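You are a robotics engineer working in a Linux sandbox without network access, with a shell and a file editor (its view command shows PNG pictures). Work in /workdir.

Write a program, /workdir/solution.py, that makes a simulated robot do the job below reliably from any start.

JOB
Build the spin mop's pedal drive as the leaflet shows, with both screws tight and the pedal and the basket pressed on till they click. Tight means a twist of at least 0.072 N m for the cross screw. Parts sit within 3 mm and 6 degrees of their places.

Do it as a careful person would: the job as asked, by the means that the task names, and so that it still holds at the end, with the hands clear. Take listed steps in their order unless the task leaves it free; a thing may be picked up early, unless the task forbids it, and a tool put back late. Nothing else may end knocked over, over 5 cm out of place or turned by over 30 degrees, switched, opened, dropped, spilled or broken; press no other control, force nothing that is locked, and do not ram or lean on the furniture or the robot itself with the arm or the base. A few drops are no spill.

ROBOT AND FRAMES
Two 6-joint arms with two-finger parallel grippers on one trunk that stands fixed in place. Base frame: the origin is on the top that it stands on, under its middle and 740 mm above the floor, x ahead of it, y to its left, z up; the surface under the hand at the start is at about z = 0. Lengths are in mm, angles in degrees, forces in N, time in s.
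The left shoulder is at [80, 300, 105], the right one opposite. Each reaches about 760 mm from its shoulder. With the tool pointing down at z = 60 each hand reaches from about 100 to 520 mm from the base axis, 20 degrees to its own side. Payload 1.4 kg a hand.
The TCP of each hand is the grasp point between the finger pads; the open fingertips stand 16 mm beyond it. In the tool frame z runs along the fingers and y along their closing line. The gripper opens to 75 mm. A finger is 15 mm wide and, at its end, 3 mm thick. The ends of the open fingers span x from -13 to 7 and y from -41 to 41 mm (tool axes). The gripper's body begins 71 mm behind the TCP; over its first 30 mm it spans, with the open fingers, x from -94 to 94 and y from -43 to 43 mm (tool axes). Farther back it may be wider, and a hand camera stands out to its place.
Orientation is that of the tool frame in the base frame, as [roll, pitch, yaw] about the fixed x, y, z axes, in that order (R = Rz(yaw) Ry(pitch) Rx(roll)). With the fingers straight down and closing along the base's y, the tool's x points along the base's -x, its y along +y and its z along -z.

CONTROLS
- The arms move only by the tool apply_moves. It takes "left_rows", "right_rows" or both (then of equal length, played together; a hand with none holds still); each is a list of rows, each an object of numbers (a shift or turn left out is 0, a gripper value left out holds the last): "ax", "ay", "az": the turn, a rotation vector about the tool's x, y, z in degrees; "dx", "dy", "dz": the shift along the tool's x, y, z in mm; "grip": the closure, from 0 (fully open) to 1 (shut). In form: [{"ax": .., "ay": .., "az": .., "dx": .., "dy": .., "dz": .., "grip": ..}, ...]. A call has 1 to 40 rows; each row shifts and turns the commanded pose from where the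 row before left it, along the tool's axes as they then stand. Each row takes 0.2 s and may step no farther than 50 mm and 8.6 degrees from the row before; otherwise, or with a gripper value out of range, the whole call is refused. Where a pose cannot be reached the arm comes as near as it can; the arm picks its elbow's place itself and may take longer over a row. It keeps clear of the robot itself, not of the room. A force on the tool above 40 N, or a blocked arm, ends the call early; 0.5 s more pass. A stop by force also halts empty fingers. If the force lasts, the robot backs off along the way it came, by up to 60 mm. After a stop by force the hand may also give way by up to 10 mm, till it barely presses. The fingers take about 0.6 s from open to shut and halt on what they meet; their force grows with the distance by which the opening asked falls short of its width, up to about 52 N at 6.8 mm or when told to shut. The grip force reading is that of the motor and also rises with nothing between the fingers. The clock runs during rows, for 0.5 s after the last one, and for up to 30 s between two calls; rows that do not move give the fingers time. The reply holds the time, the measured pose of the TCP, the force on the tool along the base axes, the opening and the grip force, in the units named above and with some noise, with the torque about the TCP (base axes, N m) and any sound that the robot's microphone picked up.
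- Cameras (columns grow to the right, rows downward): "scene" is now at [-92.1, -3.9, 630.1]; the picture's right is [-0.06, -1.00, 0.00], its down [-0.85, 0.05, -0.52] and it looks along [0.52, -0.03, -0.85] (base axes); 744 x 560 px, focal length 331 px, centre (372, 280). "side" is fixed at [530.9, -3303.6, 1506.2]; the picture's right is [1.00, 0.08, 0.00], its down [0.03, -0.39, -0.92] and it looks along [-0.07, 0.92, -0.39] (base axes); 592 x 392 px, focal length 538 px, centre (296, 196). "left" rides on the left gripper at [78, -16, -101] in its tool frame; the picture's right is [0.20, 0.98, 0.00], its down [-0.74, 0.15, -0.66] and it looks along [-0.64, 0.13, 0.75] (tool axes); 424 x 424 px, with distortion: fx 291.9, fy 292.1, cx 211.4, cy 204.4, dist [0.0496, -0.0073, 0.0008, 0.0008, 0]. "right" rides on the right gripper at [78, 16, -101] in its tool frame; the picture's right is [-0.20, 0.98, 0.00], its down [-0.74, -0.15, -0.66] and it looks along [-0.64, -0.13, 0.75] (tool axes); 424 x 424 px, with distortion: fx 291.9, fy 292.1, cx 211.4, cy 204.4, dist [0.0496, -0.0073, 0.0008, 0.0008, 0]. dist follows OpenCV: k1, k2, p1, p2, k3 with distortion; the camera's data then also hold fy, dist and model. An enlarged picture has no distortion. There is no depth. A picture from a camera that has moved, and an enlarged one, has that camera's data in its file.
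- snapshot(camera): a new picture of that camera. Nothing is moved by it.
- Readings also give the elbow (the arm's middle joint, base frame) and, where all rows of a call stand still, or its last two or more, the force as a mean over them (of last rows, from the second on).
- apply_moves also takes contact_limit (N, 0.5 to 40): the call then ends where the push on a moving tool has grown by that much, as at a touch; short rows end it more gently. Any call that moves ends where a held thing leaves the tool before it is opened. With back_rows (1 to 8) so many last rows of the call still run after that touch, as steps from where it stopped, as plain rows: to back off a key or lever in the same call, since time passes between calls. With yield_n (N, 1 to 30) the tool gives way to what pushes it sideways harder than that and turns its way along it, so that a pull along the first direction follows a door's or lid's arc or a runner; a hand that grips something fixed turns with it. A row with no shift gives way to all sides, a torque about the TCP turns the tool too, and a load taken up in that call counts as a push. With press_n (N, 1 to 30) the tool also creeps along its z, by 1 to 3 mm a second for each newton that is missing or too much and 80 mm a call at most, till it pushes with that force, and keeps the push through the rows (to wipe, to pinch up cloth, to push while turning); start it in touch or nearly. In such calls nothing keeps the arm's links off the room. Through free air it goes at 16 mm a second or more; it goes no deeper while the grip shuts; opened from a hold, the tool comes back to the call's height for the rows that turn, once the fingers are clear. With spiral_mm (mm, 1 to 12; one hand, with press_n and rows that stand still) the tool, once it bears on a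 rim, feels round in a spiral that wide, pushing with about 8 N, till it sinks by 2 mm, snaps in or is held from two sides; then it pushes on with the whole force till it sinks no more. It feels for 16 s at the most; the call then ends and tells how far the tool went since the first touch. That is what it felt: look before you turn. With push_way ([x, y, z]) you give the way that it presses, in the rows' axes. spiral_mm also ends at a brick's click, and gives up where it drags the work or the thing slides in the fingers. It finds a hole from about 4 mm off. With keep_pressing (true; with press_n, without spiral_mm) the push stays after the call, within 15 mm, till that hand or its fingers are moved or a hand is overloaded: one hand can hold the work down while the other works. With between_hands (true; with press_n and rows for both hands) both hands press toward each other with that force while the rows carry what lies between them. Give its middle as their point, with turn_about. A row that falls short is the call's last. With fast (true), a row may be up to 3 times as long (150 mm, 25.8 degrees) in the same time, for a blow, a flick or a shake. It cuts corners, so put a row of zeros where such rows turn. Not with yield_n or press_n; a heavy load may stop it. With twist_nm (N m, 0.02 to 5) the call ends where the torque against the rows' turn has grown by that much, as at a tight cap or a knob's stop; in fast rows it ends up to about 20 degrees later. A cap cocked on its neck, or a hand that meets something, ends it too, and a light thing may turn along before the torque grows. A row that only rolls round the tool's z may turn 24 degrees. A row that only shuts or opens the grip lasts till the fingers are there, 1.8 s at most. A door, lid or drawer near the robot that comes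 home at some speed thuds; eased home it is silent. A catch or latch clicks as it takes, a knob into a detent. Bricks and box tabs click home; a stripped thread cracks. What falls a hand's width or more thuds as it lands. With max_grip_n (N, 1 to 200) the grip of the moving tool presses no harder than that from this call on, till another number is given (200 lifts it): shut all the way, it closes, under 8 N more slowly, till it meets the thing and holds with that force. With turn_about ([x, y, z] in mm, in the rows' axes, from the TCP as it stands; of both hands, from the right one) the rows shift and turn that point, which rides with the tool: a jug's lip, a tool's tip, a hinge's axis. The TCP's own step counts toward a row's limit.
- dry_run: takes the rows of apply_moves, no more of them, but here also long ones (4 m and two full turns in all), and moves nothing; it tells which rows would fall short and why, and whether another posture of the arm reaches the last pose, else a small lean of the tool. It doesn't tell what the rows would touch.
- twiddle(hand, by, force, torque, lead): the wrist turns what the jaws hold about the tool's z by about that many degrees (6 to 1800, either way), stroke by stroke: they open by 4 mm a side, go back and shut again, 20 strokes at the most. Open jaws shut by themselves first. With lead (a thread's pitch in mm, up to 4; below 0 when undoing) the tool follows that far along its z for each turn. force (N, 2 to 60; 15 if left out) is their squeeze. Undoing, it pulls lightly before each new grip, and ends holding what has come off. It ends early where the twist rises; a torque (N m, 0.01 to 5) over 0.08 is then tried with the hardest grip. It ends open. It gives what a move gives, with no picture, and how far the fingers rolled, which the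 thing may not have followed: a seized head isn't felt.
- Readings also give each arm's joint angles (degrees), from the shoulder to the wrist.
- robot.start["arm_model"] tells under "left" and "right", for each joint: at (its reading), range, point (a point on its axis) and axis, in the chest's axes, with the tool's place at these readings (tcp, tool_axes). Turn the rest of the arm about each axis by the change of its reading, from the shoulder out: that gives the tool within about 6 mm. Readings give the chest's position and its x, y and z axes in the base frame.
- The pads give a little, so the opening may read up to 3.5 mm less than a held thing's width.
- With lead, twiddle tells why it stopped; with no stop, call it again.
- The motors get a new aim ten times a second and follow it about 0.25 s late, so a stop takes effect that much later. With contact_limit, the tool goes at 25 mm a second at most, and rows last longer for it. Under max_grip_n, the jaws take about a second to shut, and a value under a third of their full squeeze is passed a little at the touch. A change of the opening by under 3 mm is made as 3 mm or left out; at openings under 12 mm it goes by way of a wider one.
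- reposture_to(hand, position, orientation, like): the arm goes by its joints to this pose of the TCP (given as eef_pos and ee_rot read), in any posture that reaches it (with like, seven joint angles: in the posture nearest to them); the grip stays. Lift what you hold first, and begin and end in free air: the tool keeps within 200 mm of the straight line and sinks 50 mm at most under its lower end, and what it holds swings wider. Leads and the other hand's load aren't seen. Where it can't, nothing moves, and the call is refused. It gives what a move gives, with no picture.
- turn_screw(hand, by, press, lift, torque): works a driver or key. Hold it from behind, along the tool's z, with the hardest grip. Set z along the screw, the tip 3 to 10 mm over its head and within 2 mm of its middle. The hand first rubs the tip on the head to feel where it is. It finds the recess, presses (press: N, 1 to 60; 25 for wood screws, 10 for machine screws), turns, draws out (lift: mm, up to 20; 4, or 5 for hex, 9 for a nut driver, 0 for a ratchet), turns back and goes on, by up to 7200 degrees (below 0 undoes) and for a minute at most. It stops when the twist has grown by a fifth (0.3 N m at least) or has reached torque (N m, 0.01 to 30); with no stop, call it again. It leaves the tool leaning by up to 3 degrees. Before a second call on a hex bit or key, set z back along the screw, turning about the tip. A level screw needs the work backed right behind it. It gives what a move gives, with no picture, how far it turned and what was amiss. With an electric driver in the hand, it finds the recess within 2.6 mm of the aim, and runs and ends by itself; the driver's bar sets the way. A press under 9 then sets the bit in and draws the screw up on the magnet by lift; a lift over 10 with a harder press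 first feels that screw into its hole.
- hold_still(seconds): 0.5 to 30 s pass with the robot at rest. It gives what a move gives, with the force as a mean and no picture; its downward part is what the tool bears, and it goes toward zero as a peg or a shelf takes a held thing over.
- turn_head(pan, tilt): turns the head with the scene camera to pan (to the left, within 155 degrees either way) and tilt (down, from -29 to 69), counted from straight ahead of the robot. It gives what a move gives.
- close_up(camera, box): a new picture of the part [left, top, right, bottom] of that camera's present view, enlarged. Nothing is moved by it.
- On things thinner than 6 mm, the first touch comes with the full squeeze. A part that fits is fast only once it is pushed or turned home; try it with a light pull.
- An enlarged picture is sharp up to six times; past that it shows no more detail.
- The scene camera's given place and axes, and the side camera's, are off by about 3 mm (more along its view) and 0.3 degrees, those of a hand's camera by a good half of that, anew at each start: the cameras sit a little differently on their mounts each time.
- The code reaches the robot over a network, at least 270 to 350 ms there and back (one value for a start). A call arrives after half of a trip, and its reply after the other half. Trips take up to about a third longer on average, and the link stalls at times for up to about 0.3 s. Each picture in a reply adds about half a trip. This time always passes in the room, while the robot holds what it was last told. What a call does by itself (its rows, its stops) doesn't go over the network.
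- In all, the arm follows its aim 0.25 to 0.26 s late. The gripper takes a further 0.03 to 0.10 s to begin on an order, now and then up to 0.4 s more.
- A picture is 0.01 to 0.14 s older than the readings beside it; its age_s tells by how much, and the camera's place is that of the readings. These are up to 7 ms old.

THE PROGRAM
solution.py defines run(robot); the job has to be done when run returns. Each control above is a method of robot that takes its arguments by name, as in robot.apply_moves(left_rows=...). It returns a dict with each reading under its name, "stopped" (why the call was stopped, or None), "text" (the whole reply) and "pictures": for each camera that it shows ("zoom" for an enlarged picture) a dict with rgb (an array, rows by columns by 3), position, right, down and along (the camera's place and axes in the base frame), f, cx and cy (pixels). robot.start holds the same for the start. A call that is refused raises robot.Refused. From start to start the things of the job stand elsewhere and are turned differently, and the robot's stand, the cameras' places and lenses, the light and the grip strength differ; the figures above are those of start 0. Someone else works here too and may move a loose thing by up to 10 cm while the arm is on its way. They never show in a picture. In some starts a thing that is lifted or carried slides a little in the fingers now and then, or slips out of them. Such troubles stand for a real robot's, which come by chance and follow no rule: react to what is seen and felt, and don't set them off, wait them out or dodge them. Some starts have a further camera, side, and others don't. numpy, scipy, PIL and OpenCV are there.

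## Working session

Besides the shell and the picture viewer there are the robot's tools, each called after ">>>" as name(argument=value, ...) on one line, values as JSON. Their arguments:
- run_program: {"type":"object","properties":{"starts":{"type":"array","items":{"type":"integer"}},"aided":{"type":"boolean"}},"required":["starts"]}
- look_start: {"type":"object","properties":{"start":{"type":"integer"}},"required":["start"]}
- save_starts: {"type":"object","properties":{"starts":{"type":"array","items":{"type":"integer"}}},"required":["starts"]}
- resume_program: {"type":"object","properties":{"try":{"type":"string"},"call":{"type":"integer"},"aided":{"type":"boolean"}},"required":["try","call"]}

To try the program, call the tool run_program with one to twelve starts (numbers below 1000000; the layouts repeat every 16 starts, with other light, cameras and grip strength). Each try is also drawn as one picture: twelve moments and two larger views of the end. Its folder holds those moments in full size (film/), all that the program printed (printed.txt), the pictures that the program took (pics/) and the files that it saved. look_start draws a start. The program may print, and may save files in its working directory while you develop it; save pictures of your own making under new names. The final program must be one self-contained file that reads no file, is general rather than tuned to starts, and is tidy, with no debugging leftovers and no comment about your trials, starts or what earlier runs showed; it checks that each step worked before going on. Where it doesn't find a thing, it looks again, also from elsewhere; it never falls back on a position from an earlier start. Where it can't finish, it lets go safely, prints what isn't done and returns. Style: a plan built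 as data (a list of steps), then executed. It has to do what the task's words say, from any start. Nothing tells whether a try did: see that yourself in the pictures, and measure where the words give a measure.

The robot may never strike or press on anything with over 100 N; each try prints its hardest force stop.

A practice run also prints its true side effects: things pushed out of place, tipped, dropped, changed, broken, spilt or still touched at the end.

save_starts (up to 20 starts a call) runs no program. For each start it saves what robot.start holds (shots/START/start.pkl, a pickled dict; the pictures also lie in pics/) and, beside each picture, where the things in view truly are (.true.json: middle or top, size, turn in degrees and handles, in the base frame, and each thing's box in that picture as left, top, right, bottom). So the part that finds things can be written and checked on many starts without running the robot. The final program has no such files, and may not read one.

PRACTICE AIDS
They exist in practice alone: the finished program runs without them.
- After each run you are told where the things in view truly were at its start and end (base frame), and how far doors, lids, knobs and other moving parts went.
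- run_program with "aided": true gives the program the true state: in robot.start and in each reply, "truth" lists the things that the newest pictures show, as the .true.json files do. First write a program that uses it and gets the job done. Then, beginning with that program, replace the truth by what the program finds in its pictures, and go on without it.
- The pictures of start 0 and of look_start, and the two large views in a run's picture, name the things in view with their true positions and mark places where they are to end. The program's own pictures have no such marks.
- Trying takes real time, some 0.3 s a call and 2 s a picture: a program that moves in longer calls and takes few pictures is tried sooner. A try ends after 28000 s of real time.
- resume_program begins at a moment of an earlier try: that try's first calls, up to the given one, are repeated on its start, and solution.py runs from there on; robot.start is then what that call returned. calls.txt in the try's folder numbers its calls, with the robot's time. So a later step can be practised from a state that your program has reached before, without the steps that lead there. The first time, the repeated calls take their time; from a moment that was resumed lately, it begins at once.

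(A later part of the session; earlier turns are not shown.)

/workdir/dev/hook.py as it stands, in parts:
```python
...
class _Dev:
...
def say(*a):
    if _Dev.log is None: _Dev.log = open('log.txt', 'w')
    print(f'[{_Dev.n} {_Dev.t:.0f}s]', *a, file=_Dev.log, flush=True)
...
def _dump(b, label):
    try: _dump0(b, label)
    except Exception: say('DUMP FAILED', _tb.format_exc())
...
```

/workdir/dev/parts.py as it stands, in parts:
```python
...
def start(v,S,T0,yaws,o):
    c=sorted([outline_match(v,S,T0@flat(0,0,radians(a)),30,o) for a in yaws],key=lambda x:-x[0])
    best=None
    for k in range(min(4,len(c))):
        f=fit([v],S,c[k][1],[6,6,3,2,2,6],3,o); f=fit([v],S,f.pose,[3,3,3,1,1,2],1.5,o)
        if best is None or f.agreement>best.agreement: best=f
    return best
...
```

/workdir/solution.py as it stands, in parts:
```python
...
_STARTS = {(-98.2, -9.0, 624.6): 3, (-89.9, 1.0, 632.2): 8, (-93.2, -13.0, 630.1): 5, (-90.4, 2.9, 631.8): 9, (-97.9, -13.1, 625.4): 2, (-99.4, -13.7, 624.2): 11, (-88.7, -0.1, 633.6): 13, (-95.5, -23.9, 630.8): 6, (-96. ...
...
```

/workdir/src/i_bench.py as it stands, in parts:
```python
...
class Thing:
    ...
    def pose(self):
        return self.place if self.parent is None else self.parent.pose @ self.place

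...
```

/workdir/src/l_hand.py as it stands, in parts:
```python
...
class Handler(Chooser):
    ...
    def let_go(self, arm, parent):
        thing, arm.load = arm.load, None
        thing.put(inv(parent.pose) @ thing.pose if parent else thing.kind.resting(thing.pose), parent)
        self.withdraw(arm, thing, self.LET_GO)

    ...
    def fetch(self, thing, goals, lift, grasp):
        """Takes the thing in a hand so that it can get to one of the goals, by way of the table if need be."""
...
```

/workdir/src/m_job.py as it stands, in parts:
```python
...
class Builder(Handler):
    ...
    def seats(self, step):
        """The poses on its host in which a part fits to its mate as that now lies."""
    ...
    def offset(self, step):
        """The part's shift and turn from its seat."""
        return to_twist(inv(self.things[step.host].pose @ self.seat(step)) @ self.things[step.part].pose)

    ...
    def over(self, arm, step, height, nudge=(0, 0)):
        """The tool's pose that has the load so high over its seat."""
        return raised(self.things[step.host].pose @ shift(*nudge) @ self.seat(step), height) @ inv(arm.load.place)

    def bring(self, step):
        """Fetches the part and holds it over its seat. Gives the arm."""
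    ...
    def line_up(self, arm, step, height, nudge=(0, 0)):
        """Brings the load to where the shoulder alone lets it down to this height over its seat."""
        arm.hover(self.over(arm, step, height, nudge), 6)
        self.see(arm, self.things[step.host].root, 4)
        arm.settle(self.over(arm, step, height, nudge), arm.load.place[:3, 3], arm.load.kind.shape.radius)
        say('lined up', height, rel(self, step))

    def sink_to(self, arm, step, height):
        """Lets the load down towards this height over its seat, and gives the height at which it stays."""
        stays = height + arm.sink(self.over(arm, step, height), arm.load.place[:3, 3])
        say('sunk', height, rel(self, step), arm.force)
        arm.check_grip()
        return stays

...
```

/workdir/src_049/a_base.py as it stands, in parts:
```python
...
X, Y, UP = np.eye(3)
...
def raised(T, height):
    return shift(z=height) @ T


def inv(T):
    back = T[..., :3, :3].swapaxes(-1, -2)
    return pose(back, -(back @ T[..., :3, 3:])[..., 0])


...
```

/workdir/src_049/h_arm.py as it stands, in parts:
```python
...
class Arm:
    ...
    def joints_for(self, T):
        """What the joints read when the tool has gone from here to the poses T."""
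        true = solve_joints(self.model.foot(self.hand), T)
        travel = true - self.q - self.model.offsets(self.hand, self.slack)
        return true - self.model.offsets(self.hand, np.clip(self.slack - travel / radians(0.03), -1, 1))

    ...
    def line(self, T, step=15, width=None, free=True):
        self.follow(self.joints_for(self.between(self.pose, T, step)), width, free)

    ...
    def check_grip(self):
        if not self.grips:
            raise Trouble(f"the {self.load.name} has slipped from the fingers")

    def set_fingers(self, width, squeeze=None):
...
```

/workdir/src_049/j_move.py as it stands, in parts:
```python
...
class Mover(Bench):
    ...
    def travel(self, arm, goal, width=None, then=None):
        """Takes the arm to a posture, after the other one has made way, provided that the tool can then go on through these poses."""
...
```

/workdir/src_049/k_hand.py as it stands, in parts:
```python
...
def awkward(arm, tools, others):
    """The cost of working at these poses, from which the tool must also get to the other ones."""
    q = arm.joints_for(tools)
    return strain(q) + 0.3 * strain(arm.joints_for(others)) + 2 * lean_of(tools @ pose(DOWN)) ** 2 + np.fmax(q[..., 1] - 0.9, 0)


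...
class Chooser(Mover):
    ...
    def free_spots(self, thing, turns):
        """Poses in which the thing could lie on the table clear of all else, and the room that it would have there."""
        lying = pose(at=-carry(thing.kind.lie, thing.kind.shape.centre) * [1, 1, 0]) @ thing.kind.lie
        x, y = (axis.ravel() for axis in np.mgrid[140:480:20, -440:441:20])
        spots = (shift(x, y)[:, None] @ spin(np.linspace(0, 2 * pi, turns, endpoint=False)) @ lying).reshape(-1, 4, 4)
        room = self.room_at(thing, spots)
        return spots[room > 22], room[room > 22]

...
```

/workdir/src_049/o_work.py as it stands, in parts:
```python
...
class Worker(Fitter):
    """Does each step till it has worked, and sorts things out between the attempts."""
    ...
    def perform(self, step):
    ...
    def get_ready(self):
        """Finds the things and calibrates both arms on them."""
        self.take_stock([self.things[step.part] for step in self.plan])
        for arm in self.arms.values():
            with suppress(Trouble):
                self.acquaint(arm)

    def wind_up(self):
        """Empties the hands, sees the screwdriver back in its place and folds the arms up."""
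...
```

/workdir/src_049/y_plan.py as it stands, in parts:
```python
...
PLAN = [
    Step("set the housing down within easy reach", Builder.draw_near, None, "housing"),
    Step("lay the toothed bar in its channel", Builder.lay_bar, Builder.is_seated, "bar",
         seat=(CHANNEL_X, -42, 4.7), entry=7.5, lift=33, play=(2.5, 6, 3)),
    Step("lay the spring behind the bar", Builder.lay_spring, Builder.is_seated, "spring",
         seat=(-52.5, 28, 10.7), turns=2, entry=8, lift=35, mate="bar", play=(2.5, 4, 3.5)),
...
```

```bash
cd /workdir && cat dev/m3.py dev/build.py dev/lib.py dev/t73.py; ls runs | tail -15; du -sh runs; df -h /workdir | tail -1
```

```text
def rel(b,step):
    x=b.offset(step); return np.r_[x[:3],degrees(x[3:])].round(1)
def tru(b,cam,screw):
    if not _Dev.last: return ''
    T=_Dev.last; c=[t for t in T if t['name']=='gear cover']; s=[t for t in T if t['name'].startswith('cross screw') and 'driver' not in t['name'] and norm(np.array(t['centre'][:2])-screw.middle[:2])<30]
    return (s and c and round((s[0]['yaw']-c[0]['yaw'])%360)),c and c[0]['yaw'],s and s[0]['centre']
def run(robot):
    first=0
    if _BLOB: b=_restore(Worker,robot,_BLOB); first=int(_LABEL.split()[0]) if _LABEL[0].isdigit() else _FIRST
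    else: b=Worker(robot,PLAN); b.get_ready()
    b.ATTEMPTS=_ATTEMPTS
    try:
        for k,step in list(enumerate(PLAN))[first:]:
            if k in _SKIP: continue
            _dump(b,f'{k} {step.part}')
            b.perform(step)
        _dump(b,'end'); print('ALL DONE')
    except Trouble as t: print('GAVE UP at',k,t); say('GAVE UP',t)
    b.wind_up()
_ATTEMPTS=6; _SKIP=(); _FIRST=0; _Dev.wall=150
"""build.py [dev main file] [try state-label]   (no args: the final program)"""
import sys,glob,pickle,base64,zlib
src='\n\n'.join(open(f).read().strip('\n')+'\n' for f in sorted(glob.glob('/workdir/src/[a-z]_*.py')))
if len(sys.argv)>1:
    src+='\n\n'+open('/workdir/dev/hook.py').read()+'\n_BLOB = None\n'
    src+='_STARTS = '+repr({tuple(map(float,pickle.load(open(f,'rb'))['pictures']['scene']['position'])):int(f.split('/')[-2]) for f in glob.glob('/workdir/shots/*/start.pkl')})+'\n'
    if len(sys.argv)>2:
        sys.path.insert(0,'/workdir/dev'); import util; blob=util.load(sys.argv[2])['states'][sys.argv[3]]
        src+=f"_LABEL = {sys.argv[3]!r}\n_BLOB = _zl.decompress(_b64.b64decode({base64.b64encode(zlib.compress(blob))!r}))\n"
        print('resume at call',pickle.loads(blob)['n'])
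    src+=open('/workdir/dev/'+sys.argv[1]).read()+'\nrun = _guard(run)\n'
else:
    import re
    src=''.join(l for l in src.splitlines(True) if not re.match(r' *(say|_dump)\(',l))
    assert not re.search(r'\b(say|rel|tru|_dump)\(|_tb',src)
compile(src,'solution.py','exec'); open('/workdir/solution.py','w').write(src)
import glob,pickle,time,sys
sys.path.insert(0,'/workdir/dev')
for _f in sorted(glob.glob('/workdir/src/[a-y]_*.py')): exec(compile(open(_f).read(),_f,'exec'))
from util import sheet, load
np.set_printoptions(precision=2,suppress=True,linewidth=170)
def overlay(view,items,others=(),scale=2):
    im=cv2.resize(view.raw,None,fx=scale,fy=scale,interpolation=cv2.INTER_CUBIC)
    for shape,T in items:
        e=Edges(view,shape,T,others,2500)
        if not len(e.points): continue
        at,_=e.drawn(inv(view.pose)@T)
        for a,o in zip(((at+.5)*scale-.5).round().astype(int),e.outline):
            cv2.circle(im,tuple(map(int,a)),1 if scale>1.5 else 0,(255,0,255) if o else (255,255,0),-1)
    return im
def bundle(build,x,step,items,pose_of,reach=(4,3,2.5,2.5,2.5,2.5)):
    """items: (view, others, key); pose_of(x,key) -> pose. Least squares on the distance to found edge points."""
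    from scipy.spatial import cKDTree
    from scipy.optimize import least_squares
    x0=x.copy()
    for r in reach:
        S=build(x); obs=[]
        for v,o,key in items:
            T=pose_of(x,key); e=Edges(v,S,T,o,600); found,n,w=e.search(inv(v.pose)@T,r); obs.append((v,key,e.index,e.outward*(np.abs(S.marks[2][e.index,2])*(S.marks[4][e.index]==WIRE))[:,None],found,n,w,S.marks[0][e.index]))
        base=S; w0=np.abs(S.marks[2][:,2]).max()
        def res(y):
            S=build(x+y*step,base); out=[]
            for v,key,idx,off,found,n,w,_ in obs:
                p=S.marks[0][idx]+off*np.abs(S.marks[2][:,2]).max()/w0
                out.append(((found-v.project(carry(pose_of(x+y*step,key),p)))*n).sum(1)*np.sqrt(w))
            return np.r_[np.concatenate(out),(x+y*step-x0)/step*.3]
        s=least_squares(res,np.zeros(len(x)),loss='cauchy',f_scale=.5,diff_step=None,jac=lambda y:np.array([(res(y+d*.02)-res(y))/.02 for d in np.eye(len(y))]).T,max_nfev=5); x=x+s.x*step
    return x
class Fake:
    """Serves saved scene tiles."""
    def __init__(s,n,k=0):
        s.L=load(f'009_start{n}'); s.start=dict(s.L['start']); s.use(k); s.truth=[]
        for t in s.L['truth']:
            if not any(u['name']==t['name'] and norm(np.subtract(u['centre'],t['centre']))<5 for u in s.truth): s.truth.append(t)
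    def use(s,k):
        S=s.L['sets'][k]; T=S['tiles']; s.start.update(S['read']); s.p=T[0]
        s.big=np.vstack([np.hstack([t['rgb'] for t in T[3*j:3*j+3]]) for j in range(3)])
    def close_up(s,camera,box):
        z=744/(box[2]-box[0])/3; M=np.float32([[z,0,-3*box[0]*z+(z-1)/2],[0,z,-3*box[1]*z+(z-1)/2]])
        src=s.big if z>=1 else cv2.GaussianBlur(s.big,(0,0),.35/z)
        return {'pictures':{'zoom':dict(s.p,rgb=cv2.warpAffine(src,M,(744,560),flags=cv2.INTER_CUBIC),f=s.p['f']*z,cx=(s.p['cx']-3*box[0])*z,cy=(s.p['cy']-3*box[1])*z)}}
exec(open('/workdir/dev/hook.py').read().split('_view_init = View')[0].split('class _Dev')[0])
def restore(run,label,cls=None):
    """Bench state of a try, with a dummy robot."""
    src=open('/workdir/dev/hook.py').read(); g=dict(globals()); exec(src[src.index('class _Dev'):src.index('def say')]+src[src.index('def _restore'):src.index('def _save')],g)
    class R: start=pickle.load(open('/workdir/shots/0/start.pkl','rb'))
    return g['_restore'](cls or globals().get('Builder',Mover),R,load(run)['states'][label])
from v import *
ims=[]
for a in sys.argv[2:]:
    s,k=a.split(':'); run=f'{sys.argv[1]}_start{s}'; L=load(run); n=int(k)
    F=[F for F in L['fits'] if F['n']==n][-1]; v=view_of(run,F); S=K['screw'].shape
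    p=v.project(carry(F['starts'][0],S.centre)); r=int(v.ball(carry(F['starts'][0],S.centre),13)[1])
    for im in (v.raw,overlay(v,[(S,F['starts'][0])],others_of(F),1),overlay(v,[(S,F['found'])],others_of(F),1)):
        ims.append(cv2.resize(cv2.getRectSubPix(im,(2*r,2*r),tuple(map(float,p))),(280,280),interpolation=cv2.INTER_CUBIC))
sheet(ims,'a.png',6,1,[a for a in sys.argv[2:] for _ in range(3)])
048_start43
048_start46
048_start47
049_start48
049_start50
049_start51
049_start52
049_start53
049_start57
049_start58
049_start59
049_start60
049_start61
049_start62
049_start63
7.2G	runs
/dev/vda        252G  8.8G   73G  11% /
```

```bash
cd /workdir/dev && cat v.py && python t73.py 049 59:457 59:553 62:610 && cat ../src/d_parts.py | sed -n '/^def screw/,/^$/p;/^def spring/,/^$/p' && sed -n '/^def kinds/,$p' ../src/d_parts.py
```

```text
"""v.py run n1 n2 ... : pictures with the last fit drawn (prefix r = raw)"""
from lib import *
from PIL import Image
K=kinds()
import functools
load=functools.cache(load)
def raw(run,n): return cv2.imdecode(load(run)['pics'][n],1) if 'pics' in load(run) else np.array(Image.open(f'/workdir/runs/{run}/pics/{mapped(run,n)}').convert('RGB'))
def mapped(run,n):
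    cs=[int(l.split()[0]) for l in open(f'/workdir/runs/{run}/calls.txt') if 'close_up' in l]
    return sorted(f.split('/')[-1] for f in glob.glob(f'/workdir/runs/{run}/pics/*zoom.png'))[cs.index(n)]
def view_of(run,F):
    return View(dict(rgb=raw(run,F['n']),f=F['f'],cx=F['centre'][0]+.5,cy=F['centre'][1]+.5),F['pose'],F['white'],F['covers'],F['cam'])
def others_of(F):
    return [(K[n.rstrip(' 12')].shape,T) for n,T in F['others'] if norm(T[:3,3]-F['found'][:3,3])<200]+([(fingers(F['hand'][0]),F['hand'][1])] if F['hand'] else [])
if __name__=='__main__':
    run=sys.argv[1]; L=load(run); ims=[]; args=sys.argv[2:]
    for a in args:
        n=min(L['pics'],key=lambda m:abs(m-int(a.lstrip('r'))-.1)); Fs={F['name']:F for F in L['fits'] if F['n']==n}
        if a[0]=='r' or not Fs: im=raw(run,n)
        else:
            for k,F in enumerate(Fs.values()):
                v=view_of(run,F)
                if k: v.raw=im
                im=overlay(v,[(K[F['name'].rstrip(' 12')].shape,F['found'])],others_of(F),1)
        ims.append(im if im.shape[1]<500 else cv2.resize(im,(563,424),interpolation=cv2.INTER_AREA)[:,70:494])
    sheet(ims,'a.png',min(3,len(ims)) if len(ims)!=4 else 2,1,args)
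def spring_shape():
    t = np.linspace(-3.5, 3.5, 99)
    along = np.interp(t, [-3.5, -2.89, 2.89, 3.5], [-13.6, -13.2, 13.2, 13.6])
    return Shape([], None, 0.3, wire(np.c_[5 * sin(2 * pi * t), along, 5 * cos(2 * pi * t)], 0.775))

def screw_shape():
    return Shape([cone(0, 0, 1.45, 2.45, 0, 0.8, 16), cone(0, 0, 2.45, 2.45, 0.8, SCREW_SHANK, 16),
                  cone(0, 0, 4.62, 4.62, SCREW_SHANK, 17, 20), cone(0, 0, 4.62, 3.73, 17, SCREW_LENGTH, 20)], None, 0.5,
                 hole(0, 0, SCREW_LENGTH, 2.96))

def kinds():
    housing, cover, rest, block = housing_shape(), cover_shape(), rest_shape(), block_shape()
    handle = Grasp((0, 0, 163), 11.5, 32.2, EITHER_WAY, leans=(-85.6,), force=200)
    head = LowGrasp((0, 0, 15.5), 0, 9.2, EITHER_WAY, (0,), (-38, -42, -46, -54, -63, -72, -80), force=45)
    askew = replace(head, yaws=(0, 25, -25, 180, 205, 155), tilts=(0, 10, -10), leans=tuple(range(-120, -39, 10)))
    shank = replace(askew, centre=(0, 0, 7), tilts=(0, 6, -6), give=7.5, cost=5)
    knob = Grasp((-4, 2, 30.5), 4.2, 15, EITHER_WAY, force=40)
    return {
        "housing": Kind(housing, 2 * pi, housing.solids[:11] + [post(6, 35.1, *at) for at in POSTS]
                        + [post(2.7, 31.5, x, AXLE_Y) for x in PINS.values()],
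                        [Grasp((PINS["yellow gear"], AXLE_Y, 21), 7, 5.4, ANY_WAY, force=52)]),
        "cover": Kind(cover, 2 * pi, cover.solids[:2] + [post(14, 37, PINS["spindle"], AXLE_Y)],
                      [replace(knob, tilts=knob.tilts[:7]), knob, Grasp((PINS["spindle"], AXLE_Y, 32), 5.7, 28, ANY_WAY, force=52)]),
        "basket": Kind(basket_shape(), pi / 2, [cone(0, 0, 50, 65, 0, 62, 8, edged=False)],
                       [Grasp((0, 0, 18), 6, 15.4, EITHER_WAY + ACROSS, (-8, -14, -20, -26), force=52)]),
        "white gear": Kind(white_shape(), pi / 14, [post(37.4, 20), post(8.1, 29)], [Grasp((0, 0, 25), 3.8, 16.2, ANY_WAY)]),
        "yellow gear": Kind(yellow_shape(), pi, [post(29.9, 10), post(14.9, 21.1), post(8.1, 29)],
                            [Grasp((0, 0, 25.5), 3.4, 16.2, ANY_WAY)], twins=11),
        "spindle": Kind(spindle_shape(), pi / 2, [post(17.3, 10), post(6.4, 64)], [Grasp((0, 0, 39), 8, 12.8, ANY_WAY)],
                        twins=3, leans=(0, 25, 80, 103)),
        "bar": Kind(bar_shape(), 2 * pi, [slab(-8.5, 8.2, -57, 57, 9.6), post(5, 18.3, *PEG)], [Grasp((-0.13, -15, 7), 2.7, 16.7, ACROSS)]),
        "pedal": Kind(pedal_shape(), pi, [slab(-25, 25, -16, 16, 16)],
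                      [Grasp((0, 0, 11.5), 7.5, 31.8, EITHER_WAY, force=52), Grasp((0, 0, 11.5), 7.5, 50, ACROSS)]),
        "rest": Kind(rest, pi, rest.solids),
        "block": Kind(block, pi, block.solids),
        "screwdriver": Kind(driver_shape(), 2 * pi, [slab(-15, 15, -17, 17, 205, 102), slab(-3, 3, -5, 5, 102)],
                            [replace(handle, yaws=(0,), swings=(52, 26, 0, -26, -52)), handle], shift(-102, 0, 3) @ spin(radians(85.6), 1), leans=(0, 12)),
        "spring": Kind(spring_shape(), pi, [slab(-6, 6, -14.5, 14.5, 6, -6)],
                       [Grasp((0, 0, 0), 2.6, 11.7, ACROSS, force=15), Grasp((0, 0, 1.5), 3.5, 29, EITHER_WAY, force=8)],
                       shift(z=5.85), patience=40, leans=(0, 15, -15)),
        "screw": Kind(screw_shape(), 2 * pi, [post(4.6, SCREW_LENGTH)], [head, askew, shank], shift(z=3.6) @ spin(SCREW_LYING, 1) @ shift(z=-9)),
        "leaflet": Kind(leaflet_shape(), 2 * pi, [Solid(rect(-215, 215, -99, 97), rect(-215, 215, 38, 97), 0, 270, edged=False),
                                                  slab(-2000, 2000, 105, 500, 2000)]),
    }
```

View /workdir/pics/a.png

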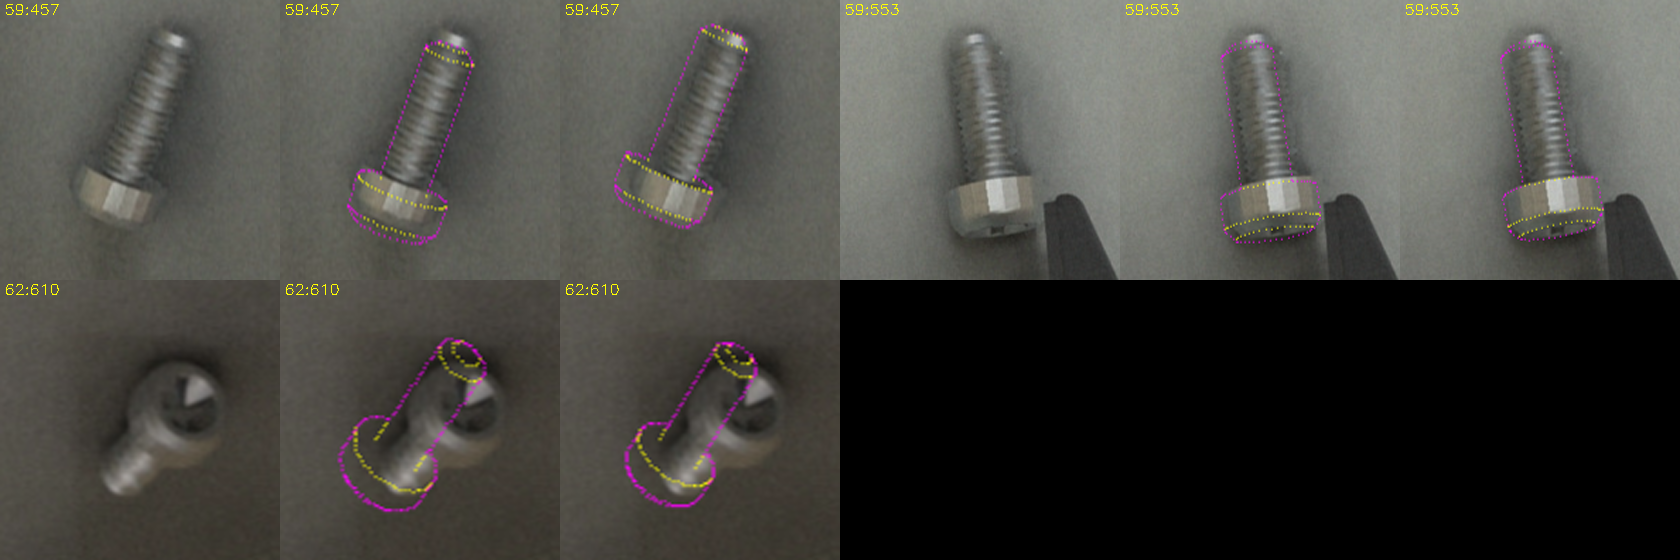

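```bash
cd /workdir && cat src/h_arm.py && cat dev/hook.py && cat dev/lg.sh
```

```text
# ---------------------------------------------------------------- moving an arm

class Arm:
    """One arm. 'q' is what its joints read, 'goal' what they should and 'aim' what they were last told; poses are
    true ones, by the calibration. The joints stick: each stops short by a lag, which is learnt for both directions and added to the next order.
    'station' holds the postures in which it works while the other arm moves; without one it is folded up for that.
    'banned' lists the postures that the robot has refused it, and 'pressed' is the thing whose click it listens for."""
    STIFFNESS = 1000 * np.array([80, 80, 80, 10, 10, 10.0])
    LAG = radians([[-0.22, -0.43, -0.3, -0.19, -0.37, -0.28], [0.22, 0.65, 0.35, 0.21, 0.33, 0.3]])

    def __init__(self, robot, hand, model):
        self.robot, self.hand, self.model = robot, hand, model
        self.lag, self.creep = self.LAG.copy(), self.LAG - self.LAG.mean(0)
        self.q, self.aim, self.goal, self.slack = None, None, None, np.zeros(6)
        self.load, self.grasp, self.squeeze, self.station, self.pressed, self.banned = None, None, None, None, None, []
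        self.read(robot.start)

    def read(self, reply):
        q = solve_joints(foot_of(self.hand), read_pose(reply, self.hand))
        if self.q is not None:
            self.slack = np.clip(self.slack - (q - self.q) / radians(0.13), -1, 1)
        self.q, self.width, self.reply = q, reply[self.hand + "_width"], reply
        if self.pressed and any(sound in str(reply.get("heard")) for sound in ("snap", "click")):
            self.pressed.fast = True

    @property
    def frames(self):
        return self.model.frames(self.hand, self.q, self.slack)

    @property
    def pose(self):
        return self.frames[-1]

    @property
    def force(self):
        return np.array(self.reply[self.hand + "_contact_force"])

    @property
    def guarded(self):
        """Whether the robot keeps the arm from coming nearer to its body."""
        return "robot's body" in self.reply["text"] or self.reply.get(f"{self.hand} joints allow a turn about the tool's z of") == [0, 0]

    def twist(self, point):
        """The torque on the tool, in N m, about the vertical through a point."""
        return self.reply[self.hand + "_wrist_torque"][2] + np.cross(self.pose[:3, 3] - point, self.force)[2] / 1000

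    def joints_for(self, T):
        """What the joints read when the tool has gone from here to the poses T."""
        true = solve_joints(self.model.foot(self.hand), T)
        travel = true - self.q - self.model.offsets(self.hand, self.slack)
        return true - self.model.offsets(self.hand, np.clip(self.slack - travel / radians(0.03), -1, 1))

    def levers(self, point, frames=None):
        """How a point that rides with the tool moves with each joint."""
        return np.array([np.cross(F[:3, axis], point - F[:3, 3]) for F, axis in zip(frames or self.frames, AXES)]).T

    def anchor(self):
        """Tells the arm to be where it is, so that the aim is known."""
        self.aim, place = self.q, {key: self.reply[f"{self.hand}_{name}"] for key, name in (("position", "eef_pos"), ("orientation", "ee_rot"))}
        with suppress(self.robot.Refused):
            self.read(self.robot.reposture_to(hand=self.hand, **place))

    def rows_for(self, aims):
        """The rows that lead through these aims of the joints."""
        if self.aim is None:
            self.anchor()
        poses = chain(foot_of(self.hand), np.r_[[self.aim], aims])[-1]
        steps = to_twist(inv(poses[:-1]) @ poses[1:]) * [1, 1, 1, 180 / pi, 180 / pi, 180 / pi]
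        return [dict(zip(("dx", "dy", "dz", "ax", "ay", "az"), step)) for step in steps.tolist()]

    def first_refused(self, path):
        """The number of the first posture of a path that the robot says it would not take; None if it would take all."""
        with suppress(self.robot.Refused):
            short = re.search(r"fall short: row (\d+)", self.robot.dry_run(**{self.hand + "_rows": self.rows_for(path)})["text"])
            return short and int(short[1]) - 1

    def send(self, aims, width=None, **options):
        """Plays rows through these aims of the joints. Tells whether all of them ran."""
        rows = self.rows_for(aims)
        sizes = norm(np.reshape([list(row.values()) for row in rows], (-1, 2, 3)), axis=2) / [49.5, 8.5]
        long = np.flatnonzero(sizes.max(1) > (3 if "fast" in options else 1))
        if len(long):
            return self.send(np.insert(aims, long, (np.r_[[self.aim], aims][long] + aims[long]) / 2, axis=0), width, **options)
        if width is not None:
            rows = [dict(row, grip=float(np.clip(1 - width / 75, 0, 1))) for row in rows]
        for first in range(0, len(rows), 40):
            self.read(self.robot.apply_moves(**{self.hand + "_rows": rows[first:first + 40]}, **options))
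            self.banned += [self.q] * self.guarded
            if self.reply["stopped"] or self.guarded or any("out of reach" in key for key in self.reply):
                self.aim = None
                return False
        self.aim = aims[-1]
        return True

    def glide(self, aim, rows):
        if self.aim is None:
            self.anchor()
        return self.send(np.linspace(self.aim, aim, rows + 1)[1:])

    def led(self, path):
        """The aims that make the joints follow a path; a joint that is to stay keeps its aim."""
        travel = np.diff(np.r_[[self.q], path], axis=0)
        ahead = np.cumsum(travel[::-1], axis=0)[::-1]
        way = np.tanh(np.where(np.abs(travel) > radians(0.1), travel, ahead[0]) / radians(0.06))
        aims = path - self.lag.mean(0) + way * (self.lag[1] - self.lag[0]) / 2
        return aims if self.aim is None else np.where(travel.any(0), aims, self.aim)

    def relax(self):
        """Stops pushing, by aiming each joint at where it is."""
        self.send(self.q[None] - self.lag.mean(0))

    def can_follow(self, path):
        """Whether a path keeps within the joints' ranges, or leaves them no further than the arm now does."""
        return leeway(path).min() >= min(0, leeway(self.q) - 0.005)

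    def follow(self, path, width=None, free=True):
        """Moves along a path of joint readings. In free air the lags are learnt from where it ends."""
        if not self.can_follow(path):
            raise Trouble(f"the {self.hand} hand cannot reach that far")
        self.goal, whole = path[-1], np.r_[[self.q], path]
        if not self.send(self.led(path), width):
            self.give_way(whole)
        self.learn((path[-1] - whole[max(len(path) - 3, 0)]) * free)

    def give_way(self, path):
        """Reports a stop on this path. Where the robot has kept the arm off its body, that first goes back a little."""
        why = "too near the body" if self.guarded else self.reply["stopped"] or "out of reach"
        if self.guarded:
            self.send(path[np.argmin(norm(path - self.q, axis=1))::-1][:7])
        raise Trouble(f"the {self.hand} arm was stopped: {why}")

    def learn(self, last):
        """Learns the lags of the joints that have just moved by 'last' in free air.
        A large surprise comes from a load or a drift of the aim, and so holds for both directions."""
        side = (last < 0).astype(int), np.arange(6)
        surprise = (np.abs(last) > radians(0.1)) * np.clip(self.q - self.aim - self.lag[side], -0.02, 0.02)
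        usual = np.clip(surprise, -0.006, 0.006)
        self.lag[side] += 0.2 * usual
        self.lag += surprise - 0.85 * usual

    def refresh(self):
        """Forgets the aim and the lags, which loads and contacts have shifted."""
        self.aim, self.lag = None, self.LAG.copy()

    def between(self, A, B, step):
        """Poses on the straight way from A to B, at most 'step' mm apart and closer at the end."""
        twist = to_twist(inv(A) @ B)
        n = int(max(norm(twist[:3]), 250 * norm(twist[3:])) / step) + 1
        return np.array([A @ from_twist(twist * k / n) for k in [*range(1, n), n - 0.4, n - 0.1, n]])

    def line(self, T, step=15, width=None, free=True):
        self.follow(self.joints_for(self.between(self.pose, T, step)), width, free)

    def lifted(self, T, height):
        """The posture from which the shoulder alone lets the tool down by this much, to the pose T."""
        q = self.joints_for(T)
        return q - np.eye(6)[1] * height / norm(T[:2, 3] - self.model.frames(self.hand, q)[1][:2, 3])

    def hover(self, T, height, step=8):
        """Goes to where the shoulder alone lets the tool down to the pose T, by about this height."""
        self.line(self.model.frames(self.hand, self.lifted(T, height), self.slack)[-1], step)
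        if self.pose[2, 3] < T[2, 3] + height - 3:
            self.rise(T[2, 3] + height - self.pose[2, 3])

    def trimmed(self, T, point, radius):
        """The posture, reached by shoulder and wrist alone, that has a point of the tool where the pose T has it and is
        turned alike about the vertical; and how far each joint's share of the way moves things within this radius."""
        q = self.q.copy()
        for _ in range(3):
            frames = self.model.frames(self.hand, q, self.slack)
            here = carry(frames[-1], point)
            levers = np.r_[self.levers(here, frames), [[radius * F[2, axis] for F, axis in zip(frames, AXES)]]]
            miss = np.r_[carry(T, point) - here, radius * yaw_of(T @ inv(frames[-1]))]
            joints = [1, 3, 4, 5] if abs(levers[3, 5]) > 20 else max([1, 3, 4], [1, 3, 5], key=lambda j: abs(np.linalg.det(levers[:3, j])))
            q[joints] += np.linalg.solve(levers[:len(joints), joints], miss[:len(joints)])
        return q, np.abs(q - self.q) * norm(levers, axis=0)

    def settle(self, T, point, radius=0.0, within=0.5):
        """Moves the wrist till the shoulder alone would let a point of the tool down to where the pose T has it.
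        Small steps would only make a joint stick and jump, so one that is off backs away and creeps up anew."""
        upper_arm = self.q[:3]
        for tries in range(9):
            self.goal, misses = self.trimmed(T, point, radius)
            off = (misses > within + 0.07 * tries) & (np.arange(6) > 2)
            if not off.any():
                break
            side = (self.levers(carry(self.pose, point))[2] > 0).astype(int), np.arange(6)
            before, aim = self.q, np.r_[upper_arm, (self.goal - off * self.creep[side])[3:]] - self.lag.mean(0)
            if not self.send(aim + np.outer([1, 1, 0.7, 0.45, 0.25, 0.1, 0], radians(1.2) * off * (2 * side[0] - 1))):
                self.give_way(before[None])
            self.creep[side] += 0.3 * off * np.clip(self.q - self.goal, -0.01, 0.01)
            self.learn((self.q - before) * ~off * (np.abs(self.q - before) > radians(0.3)))
        say('settled after', tries)

    def sink(self, T, point, patience=1.5):
        """Lets a point of the tool down by the shoulder alone, to the height that the pose T has it at, or till the
        shoulder has fallen behind by 'patience' degrees. Gives how far it has stayed above that height."""
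        behind, shoulder = 0.0, self.q[1] - self.lag[0, 1] - radians(0.2)
        for _ in range(60):
            here = carry(self.pose, point)
            above, lever = here[2] - carry(T, point)[2], -self.levers(here)[2, 1]
            if above < 0.8 or behind > radians(patience):
                break
            step = np.clip(0.7 * above / lever, radians(0.25), radians(0.6 + 100 / lever))
            aim = self.goal + np.clip(0.5 * (self.goal - self.q), -0.003, 0.003) - self.lag.mean(0)
            aim[1] = shoulder = shoulder + step
            if not self.glide(aim, 3):
                break
            moved = (here[2] - carry(self.pose, point)[2]) / lever
            behind = 0.0 if moved > 0.6 * step else behind + step - moved
        return carry(self.pose, point)[2] - carry(T, point)[2]

    def swoop(self, path, T, width):
        """Opens the fingers, hurries along a path and lets the tool down by the shoulder to the pose T."""
        drop = np.linspace(self.lifted(T, 11), self.joints_for(T) + radians(0.6) * np.eye(6)[1], 5)
        path = np.r_[path, [(path[-1] + drop[0]) / 2, drop[0]]]
        if not self.can_follow(np.r_[path, drop]):
            raise Trouble(f"the {self.hand} hand cannot reach that far")
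        if not self.send(np.r_[[self.q - self.lag.mean(0)] * 2, self.led(path), drop[1:] - self.lag.mean(0)], width, fast=True):
            self.give_way(path)

    def pushing(self, posture, point, force):
        """How far beyond a posture the joints must strive for the tool, held up there, to push down at this point of it and not lean."""
        frames = self.model.frames(self.hand, posture, self.slack)
        return -force * self.levers(carry(frames[-1], point), frames)[2] / self.STIFFNESS

    def push(self, posture, point, force):
        aim = posture - self.lag.mean(0) + self.pushing(posture, point, force)
        if leeway(aim) < 0 or not self.glide(aim, 4):
            raise Trouble(f"the {self.hand} arm cannot push there")

    def rise(self, height):
        """Lifts the tool by the shoulder alone."""
        goal = self.pose[2, 3] + height
        for more in (0, 1.5, 3, 4.5):
            angle = (goal + more - self.pose[2, 3]) / norm(self.levers(self.pose[:3, 3])[:, 1])
            self.follow(self.q - np.outer([0.4, 0.8, 1], np.eye(6)[1] * angle))
            if self.pose[2, 3] > goal - 1.5 - 0.1 * height:
                return

    @property
    def grips(self):
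        """Whether the shut fingers stand as far apart as they should on the thing."""
        return -self.grasp.give < self.width - self.grasp.width < 1.5

    def check_grip(self):
        if not self.grips:
            raise Trouble(f"the {self.load.name} has slipped from the fingers")

    def set_fingers(self, width, squeeze=None):
        options = {} if squeeze in (None, self.squeeze) else {"max_grip_n": squeeze}
        self.squeeze = squeeze or self.squeeze
        if self.aim is None:
            self.anchor()
        self.send(self.aim[None], width, **options)


# ---------------------------------------------------------------- DEV HOOK
import pickle as _pk, time as _time, base64 as _b64, zlib as _zl, traceback as _tb
np.set_printoptions(precision=2, suppress=True, linewidth=200)
class _Dev:
    n = 0; t = 0; fits = []; calls = []; states = {}; log = None; truth = []; pics = {}; reads = {}; last = None; cap = 1e9; wall = 1e9; t0 = _time.time()
class _Cap(BaseException): pass
def say(*a):
    if _Dev.log is None: _Dev.log = open('log.txt', 'w')
    print(f'[{_Dev.n} {_Dev.t:.0f}s]', *a, file=_Dev.log, flush=True)
class _Spy:
    def __init__(s, robot): s._r, s.start, s.Refused = robot, robot.start, robot.Refused
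    def __getattr__(s, name):
        def call(**k):
            if _Dev.t > _Dev.cap or _time.time() - _Dev.t0 > 60 * _Dev.wall: raise _Cap()
            if len(_Dev.pics) > 20: _save()
            r = getattr(s._r, name)(**k); _Dev.n += 1; _Dev.t = r.get('t', _Dev.t)
            if name == 'dry_run':
                if 'every row' not in r['text']: say('  dry', r['text'][:200])
            elif name != 'close_up':
                _Dev.calls.append((_Dev.n, name, {a: b for a, b in k.items() if 'rows' not in a}, {a: b for a, b in r.items() if a not in ('pictures', 'truth')}))
                odd = {a: b for a, b in r.items() if b and a not in ('t', 'text', 'pictures', 'truth', 'stops so far') and not a.startswith(('left_', 'right_', 'chest', 'head')) and 'allow a turn' not in a}
                if odd: say('  reply', name, odd)
            else:
                r['pictures']['zoom']['n'] = _Dev.n; _Dev.pics[_Dev.n] = cv2.imencode('.jpg', r['pictures']['zoom']['rgb'], [cv2.IMWRITE_JPEG_QUALITY, 93, cv2.IMWRITE_JPEG_SAMPLING_FACTOR, cv2.IMWRITE_JPEG_SAMPLING_FACTOR_444])[1]
                if 'truth' in r: _Dev.truth.append((_Dev.n, r['truth'])); _Dev.last = r['truth']
                _Dev.reads[_Dev.n] = dict({a: b for a, b in r.items() if a not in ('pictures', 'truth')}, cam={a: b for a, b in r['pictures']['zoom'].items() if a != 'rgb'})
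            return r
        return call
_view_init = View.__init__
def _vi(self, picture, *a, **k):
    _view_init(self, picture, *a, **k); self.n = picture.get('n', -1)
View.__init__ = _vi
_fitted = Bench.fitted
def _f(self, view, thing, starts, reach, spread, *a, **k):
    f = _fitted(self, view, thing, starts, reach, spread, *a, **k)
    if view.size[0] < 800:
        arm = self.arms.get(view.camera)
        _Dev.fits.append(dict(n=view.n, name=thing.name, cam=view.camera, f=view.f, centre=view.centre, pose=view.pose, white=view.white, covers=[c.astype(np.float32) for c in view.covers],
            starts=np.array(starts), reach=reach, spread=spread, found=f.pose, merit=(f.outline, f.edges, f.share), held=isinstance(thing.parent, Arm),
            axes=thing.parent.pose[:3, :3] if thing.parent else np.eye(3), others=[(t.name, t.pose) for t in self.known(thing)], hand=arm and (arm.width, arm.pose)))
        c = thing.kind.shape.centre; d = carry(f.pose, c) - carry(starts[0], c); r = degrees(Rotation.from_matrix(f.pose[:3, :3] @ starts[0][:3, :3].T).as_rotvec())
        if isinstance(thing.parent, Arm): d, r = d @ thing.parent.pose[:3, :3], r @ thing.parent.pose[:3, :3]
        if view.camera != 'scene' or f.merit > .55: say(f'  fit {view.camera} {thing.name}{" (held)" if isinstance(thing.parent, Arm) else ""} {f.outline:.2f}/{f.edges:.2f} sh{f.share:.2f} d', d.round(1), 'r', r.round(1))
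    return f
Bench.fitted = _f
_send = Arm.send
def _s(self, aims, *a, **k):
    ok = _send(self, aims, *a, **k); _Dev.calls and _Dev.calls[-1][2].update(hand=self.hand, aim=aims[-1], q=self.q, rows=len(aims), tool=self.pose); return ok
Arm.send = _s
def _dump(b, label):
    try: _dump0(b, label)
    except Exception: say('DUMP FAILED', _tb.format_exc())
def _dump0(b, label):
    key = lambda p: None if p is None else ('arm', p.hand) if isinstance(p, Arm) else ('thing', p.name)
    plain = lambda o, *skip: {k: v for k, v in vars(o).items() if k not in skip}
    _Dev.states[label] = _pk.dumps(dict(n=_Dev.n, model=plain(b.model, 'sightings'), sightings=[vars(s) for s in b.model.sightings], clutter=np.packbits(b.clutter.taken),
        arms={h: dict(plain(a, 'robot', 'model', 'load', 'reply', 'grasp', 'pressed'), load=a.load and a.load.name, grasp=a.grasp and (a.grasp.width,a.grasp.centre,a.grasp.force)) for h, a in b.arms.items()},
        things={k: dict(plain(t, 'kind', 'parent'), parent=key(t.parent), lie=t.kind.lie) for k, t in b.things.items()},
        lenses={k: dict(f=v.f, cx=v.centre[0] + .5, cy=v.centre[1] + .5, size=v.size, white=v.white) for k, v in b.lenses.items()},
        rest=plain(b, 'robot', 'model', 'clutter', 'arms', 'things', 'lenses', 'plan', 'body')))
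    say('=== STATE', label, 'wall', round((_time.time() - _Dev.t0) / 60, 1))
def _restore(cls, robot, blob):
    S = _pk.loads(blob); b = cls.__new__(cls); b.robot = robot; _Dev.n = S['n']
    b.model = Calibration.__new__(Calibration); vars(b.model).update(S['model']); b.model.sightings = [Sighting(**s) for s in S['sightings']]
    b.clutter = Clutter(); b.clutter.taken = np.unpackbits(S['clutter'])[:b.clutter.taken.size].reshape(Clutter.SIZE) > 0
    b.clutter.apart = cv2.distanceTransform((~b.clutter.taken).astype(np.uint8), cv2.DIST_L2, 5).clip(0, 250) * Clutter.CELL
    b.lenses = {k: View(dict(v, rgb=np.zeros((*v['size'][::-1], 3), np.uint8)), np.eye(4), v['white']) for k, v in S['lenses'].items()}
    table = kinds(); b.things = {k: Thing(k, table[k.rstrip(' 12')]) for k in S['things']}; b.arms = {}
    for h, a in S['arms'].items():
        arm = b.arms[h] = Arm(robot, h, b.model); vars(arm).update(a); arm.load = b.things.get(a['load']); arm.grasp = a.get('grasp') and Grasp((a['grasp']+(None,))[1], 0, a['grasp'][0], ())
    for k, t in S['things'].items():
        vars(b.things[k]).update(t); b.things[k].kind.lie = t.get('lie', b.things[k].kind.lie); p = t['parent']; b.things[k].parent = p and (b.arms if p[0] == 'arm' else b.things)[p[1]]
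    vars(b).update(S['rest']); b.plan = PLAN; b.body = Obstacles([(KEEP_OUT, np.eye(4))], ((), ()), Clutter()); return b
def _save():
    _pk.dump(dict(fits=_Dev.fits, calls=_Dev.calls, states=_Dev.states, truth=_Dev.truth, pics=_Dev.pics, reads=_Dev.reads), open('log.pkl', 'ab'))
    for k in ('fits', 'calls', 'states', 'truth', 'pics', 'reads'): getattr(_Dev, k).clear()
def _guard(f):
    def run(robot):
        t0 = _time.process_time()
        try: f(_Spy(robot))
        except _Cap: say('TIME CAP'); print('TIME CAP')
        except Exception: say(_tb.format_exc()); print(_tb.format_exc().strip().split(chr(10))[-1])
        say('cpu', _time.process_time() - t0, 'rss', __import__('resource').getrusage(0).ru_maxrss >> 10); _save()
    return run
#!/bin/bash
# lg.sh run from to [all]: log lines between call numbers
awk -F'[][]' -v a=${2:-0} -v b=${3:-99999} '/^\[/{split($2,x," "); n=x[1]} n>=a && n<=b' /workdir/runs/$1/log.txt | { if [ -z "$4" ]; then grep -v "  fit "; else cat; fi; } | grep -v '^  File\|^    \|^$' | sed -E 's/([0-9]\.[0-9]{2})[0-9]+/\1/g; s/  +/ /g' | cut -c1-200
```

```bash
cd /workdir && cat > dev/m18.py <<'EOF'
def rel(b,step):
    x=b.offset(step); return np.r_[x[:3],degrees(x[3:])].round(1)
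def tru(*a): return ''

def _leaned(dy):
    def act(b,step):
        arm=b.bring(step); b.line_up(arm,step,step.entry,(0,dy)); b.sink_to(arm,step,4); b.let_go(arm,b.things['housing']); say('FORCED LEAN')
    return act
def _dropped(where):
    def act(b,step):
        thing,host=b.things[step.part],b.things[step.host]
        if where in ('pick','table'):
            hold=b.fetch(thing,host.pose@b.seats(step),step.lift,step.grasp or thing.kind.grasps[0]); arm=hold.arm
            if where=='table':
                spots,room=b.free_spots(thing,40); tools=raised(spots,35)@inv(thing.place)
                k=np.argmin(awkward(arm,tools,raised(tools,20))+norm(spots[:,:3,3]-thing.middle,axis=1)/100); b.travel(arm,arm.joints_for(tools[k]))
        else:
            arm=b.bring(step); arm.line(b.over(arm,step,step.lift,where))
        arm.set_fingers(arm.width+10); arm.set_fingers(0,arm.grasp.force); say('FORCED DROP'); arm.check_grip()
    return act
def run(robot):
    n=_STARTS.get(tuple(map(float,robot.start['pictures']['scene']['position'])),100); say('start',n); _Dev.cap=1500; _Dev.wall=38
    b=Worker(robot,PLAN); b.get_ready(); b.ATTEMPTS=5
    steps=[0,1,2] if n!=10 else [0,6,7]
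    forced={1:(2,_leaned(3.5)),2:(2,_leaned(-3.5)),0:(2,_leaned(2.5)),3:(2,_dropped('pick')),5:(2,_dropped('table')),6:(2,_dropped((0,0))),7:(2,_dropped((40,0))),
            8:(1,_dropped('table')),9:(1,_dropped((25,0))),10:(7,_dropped((25,0))),11:(2,_dropped('table'))}.get(n,(None,None))
    for k in steps:
        step=PLAN[k]
        if k==forced[0]:
            todo=[forced[1]]; real=step.action
            step=replace(step,action=lambda b,s:(todo.pop() if todo else real)(b,s))
        _dump(b,f'{k} {step.part}')
        try: b.perform(step)
        except Trouble as t:
            print('GAVE UP at',k,t); say('GAVE UP',t); break
    _dump(b,'end'); print('END'); b.wind_up()
EOF
python dev/build.py m18.py
```

```text
(no output)
```

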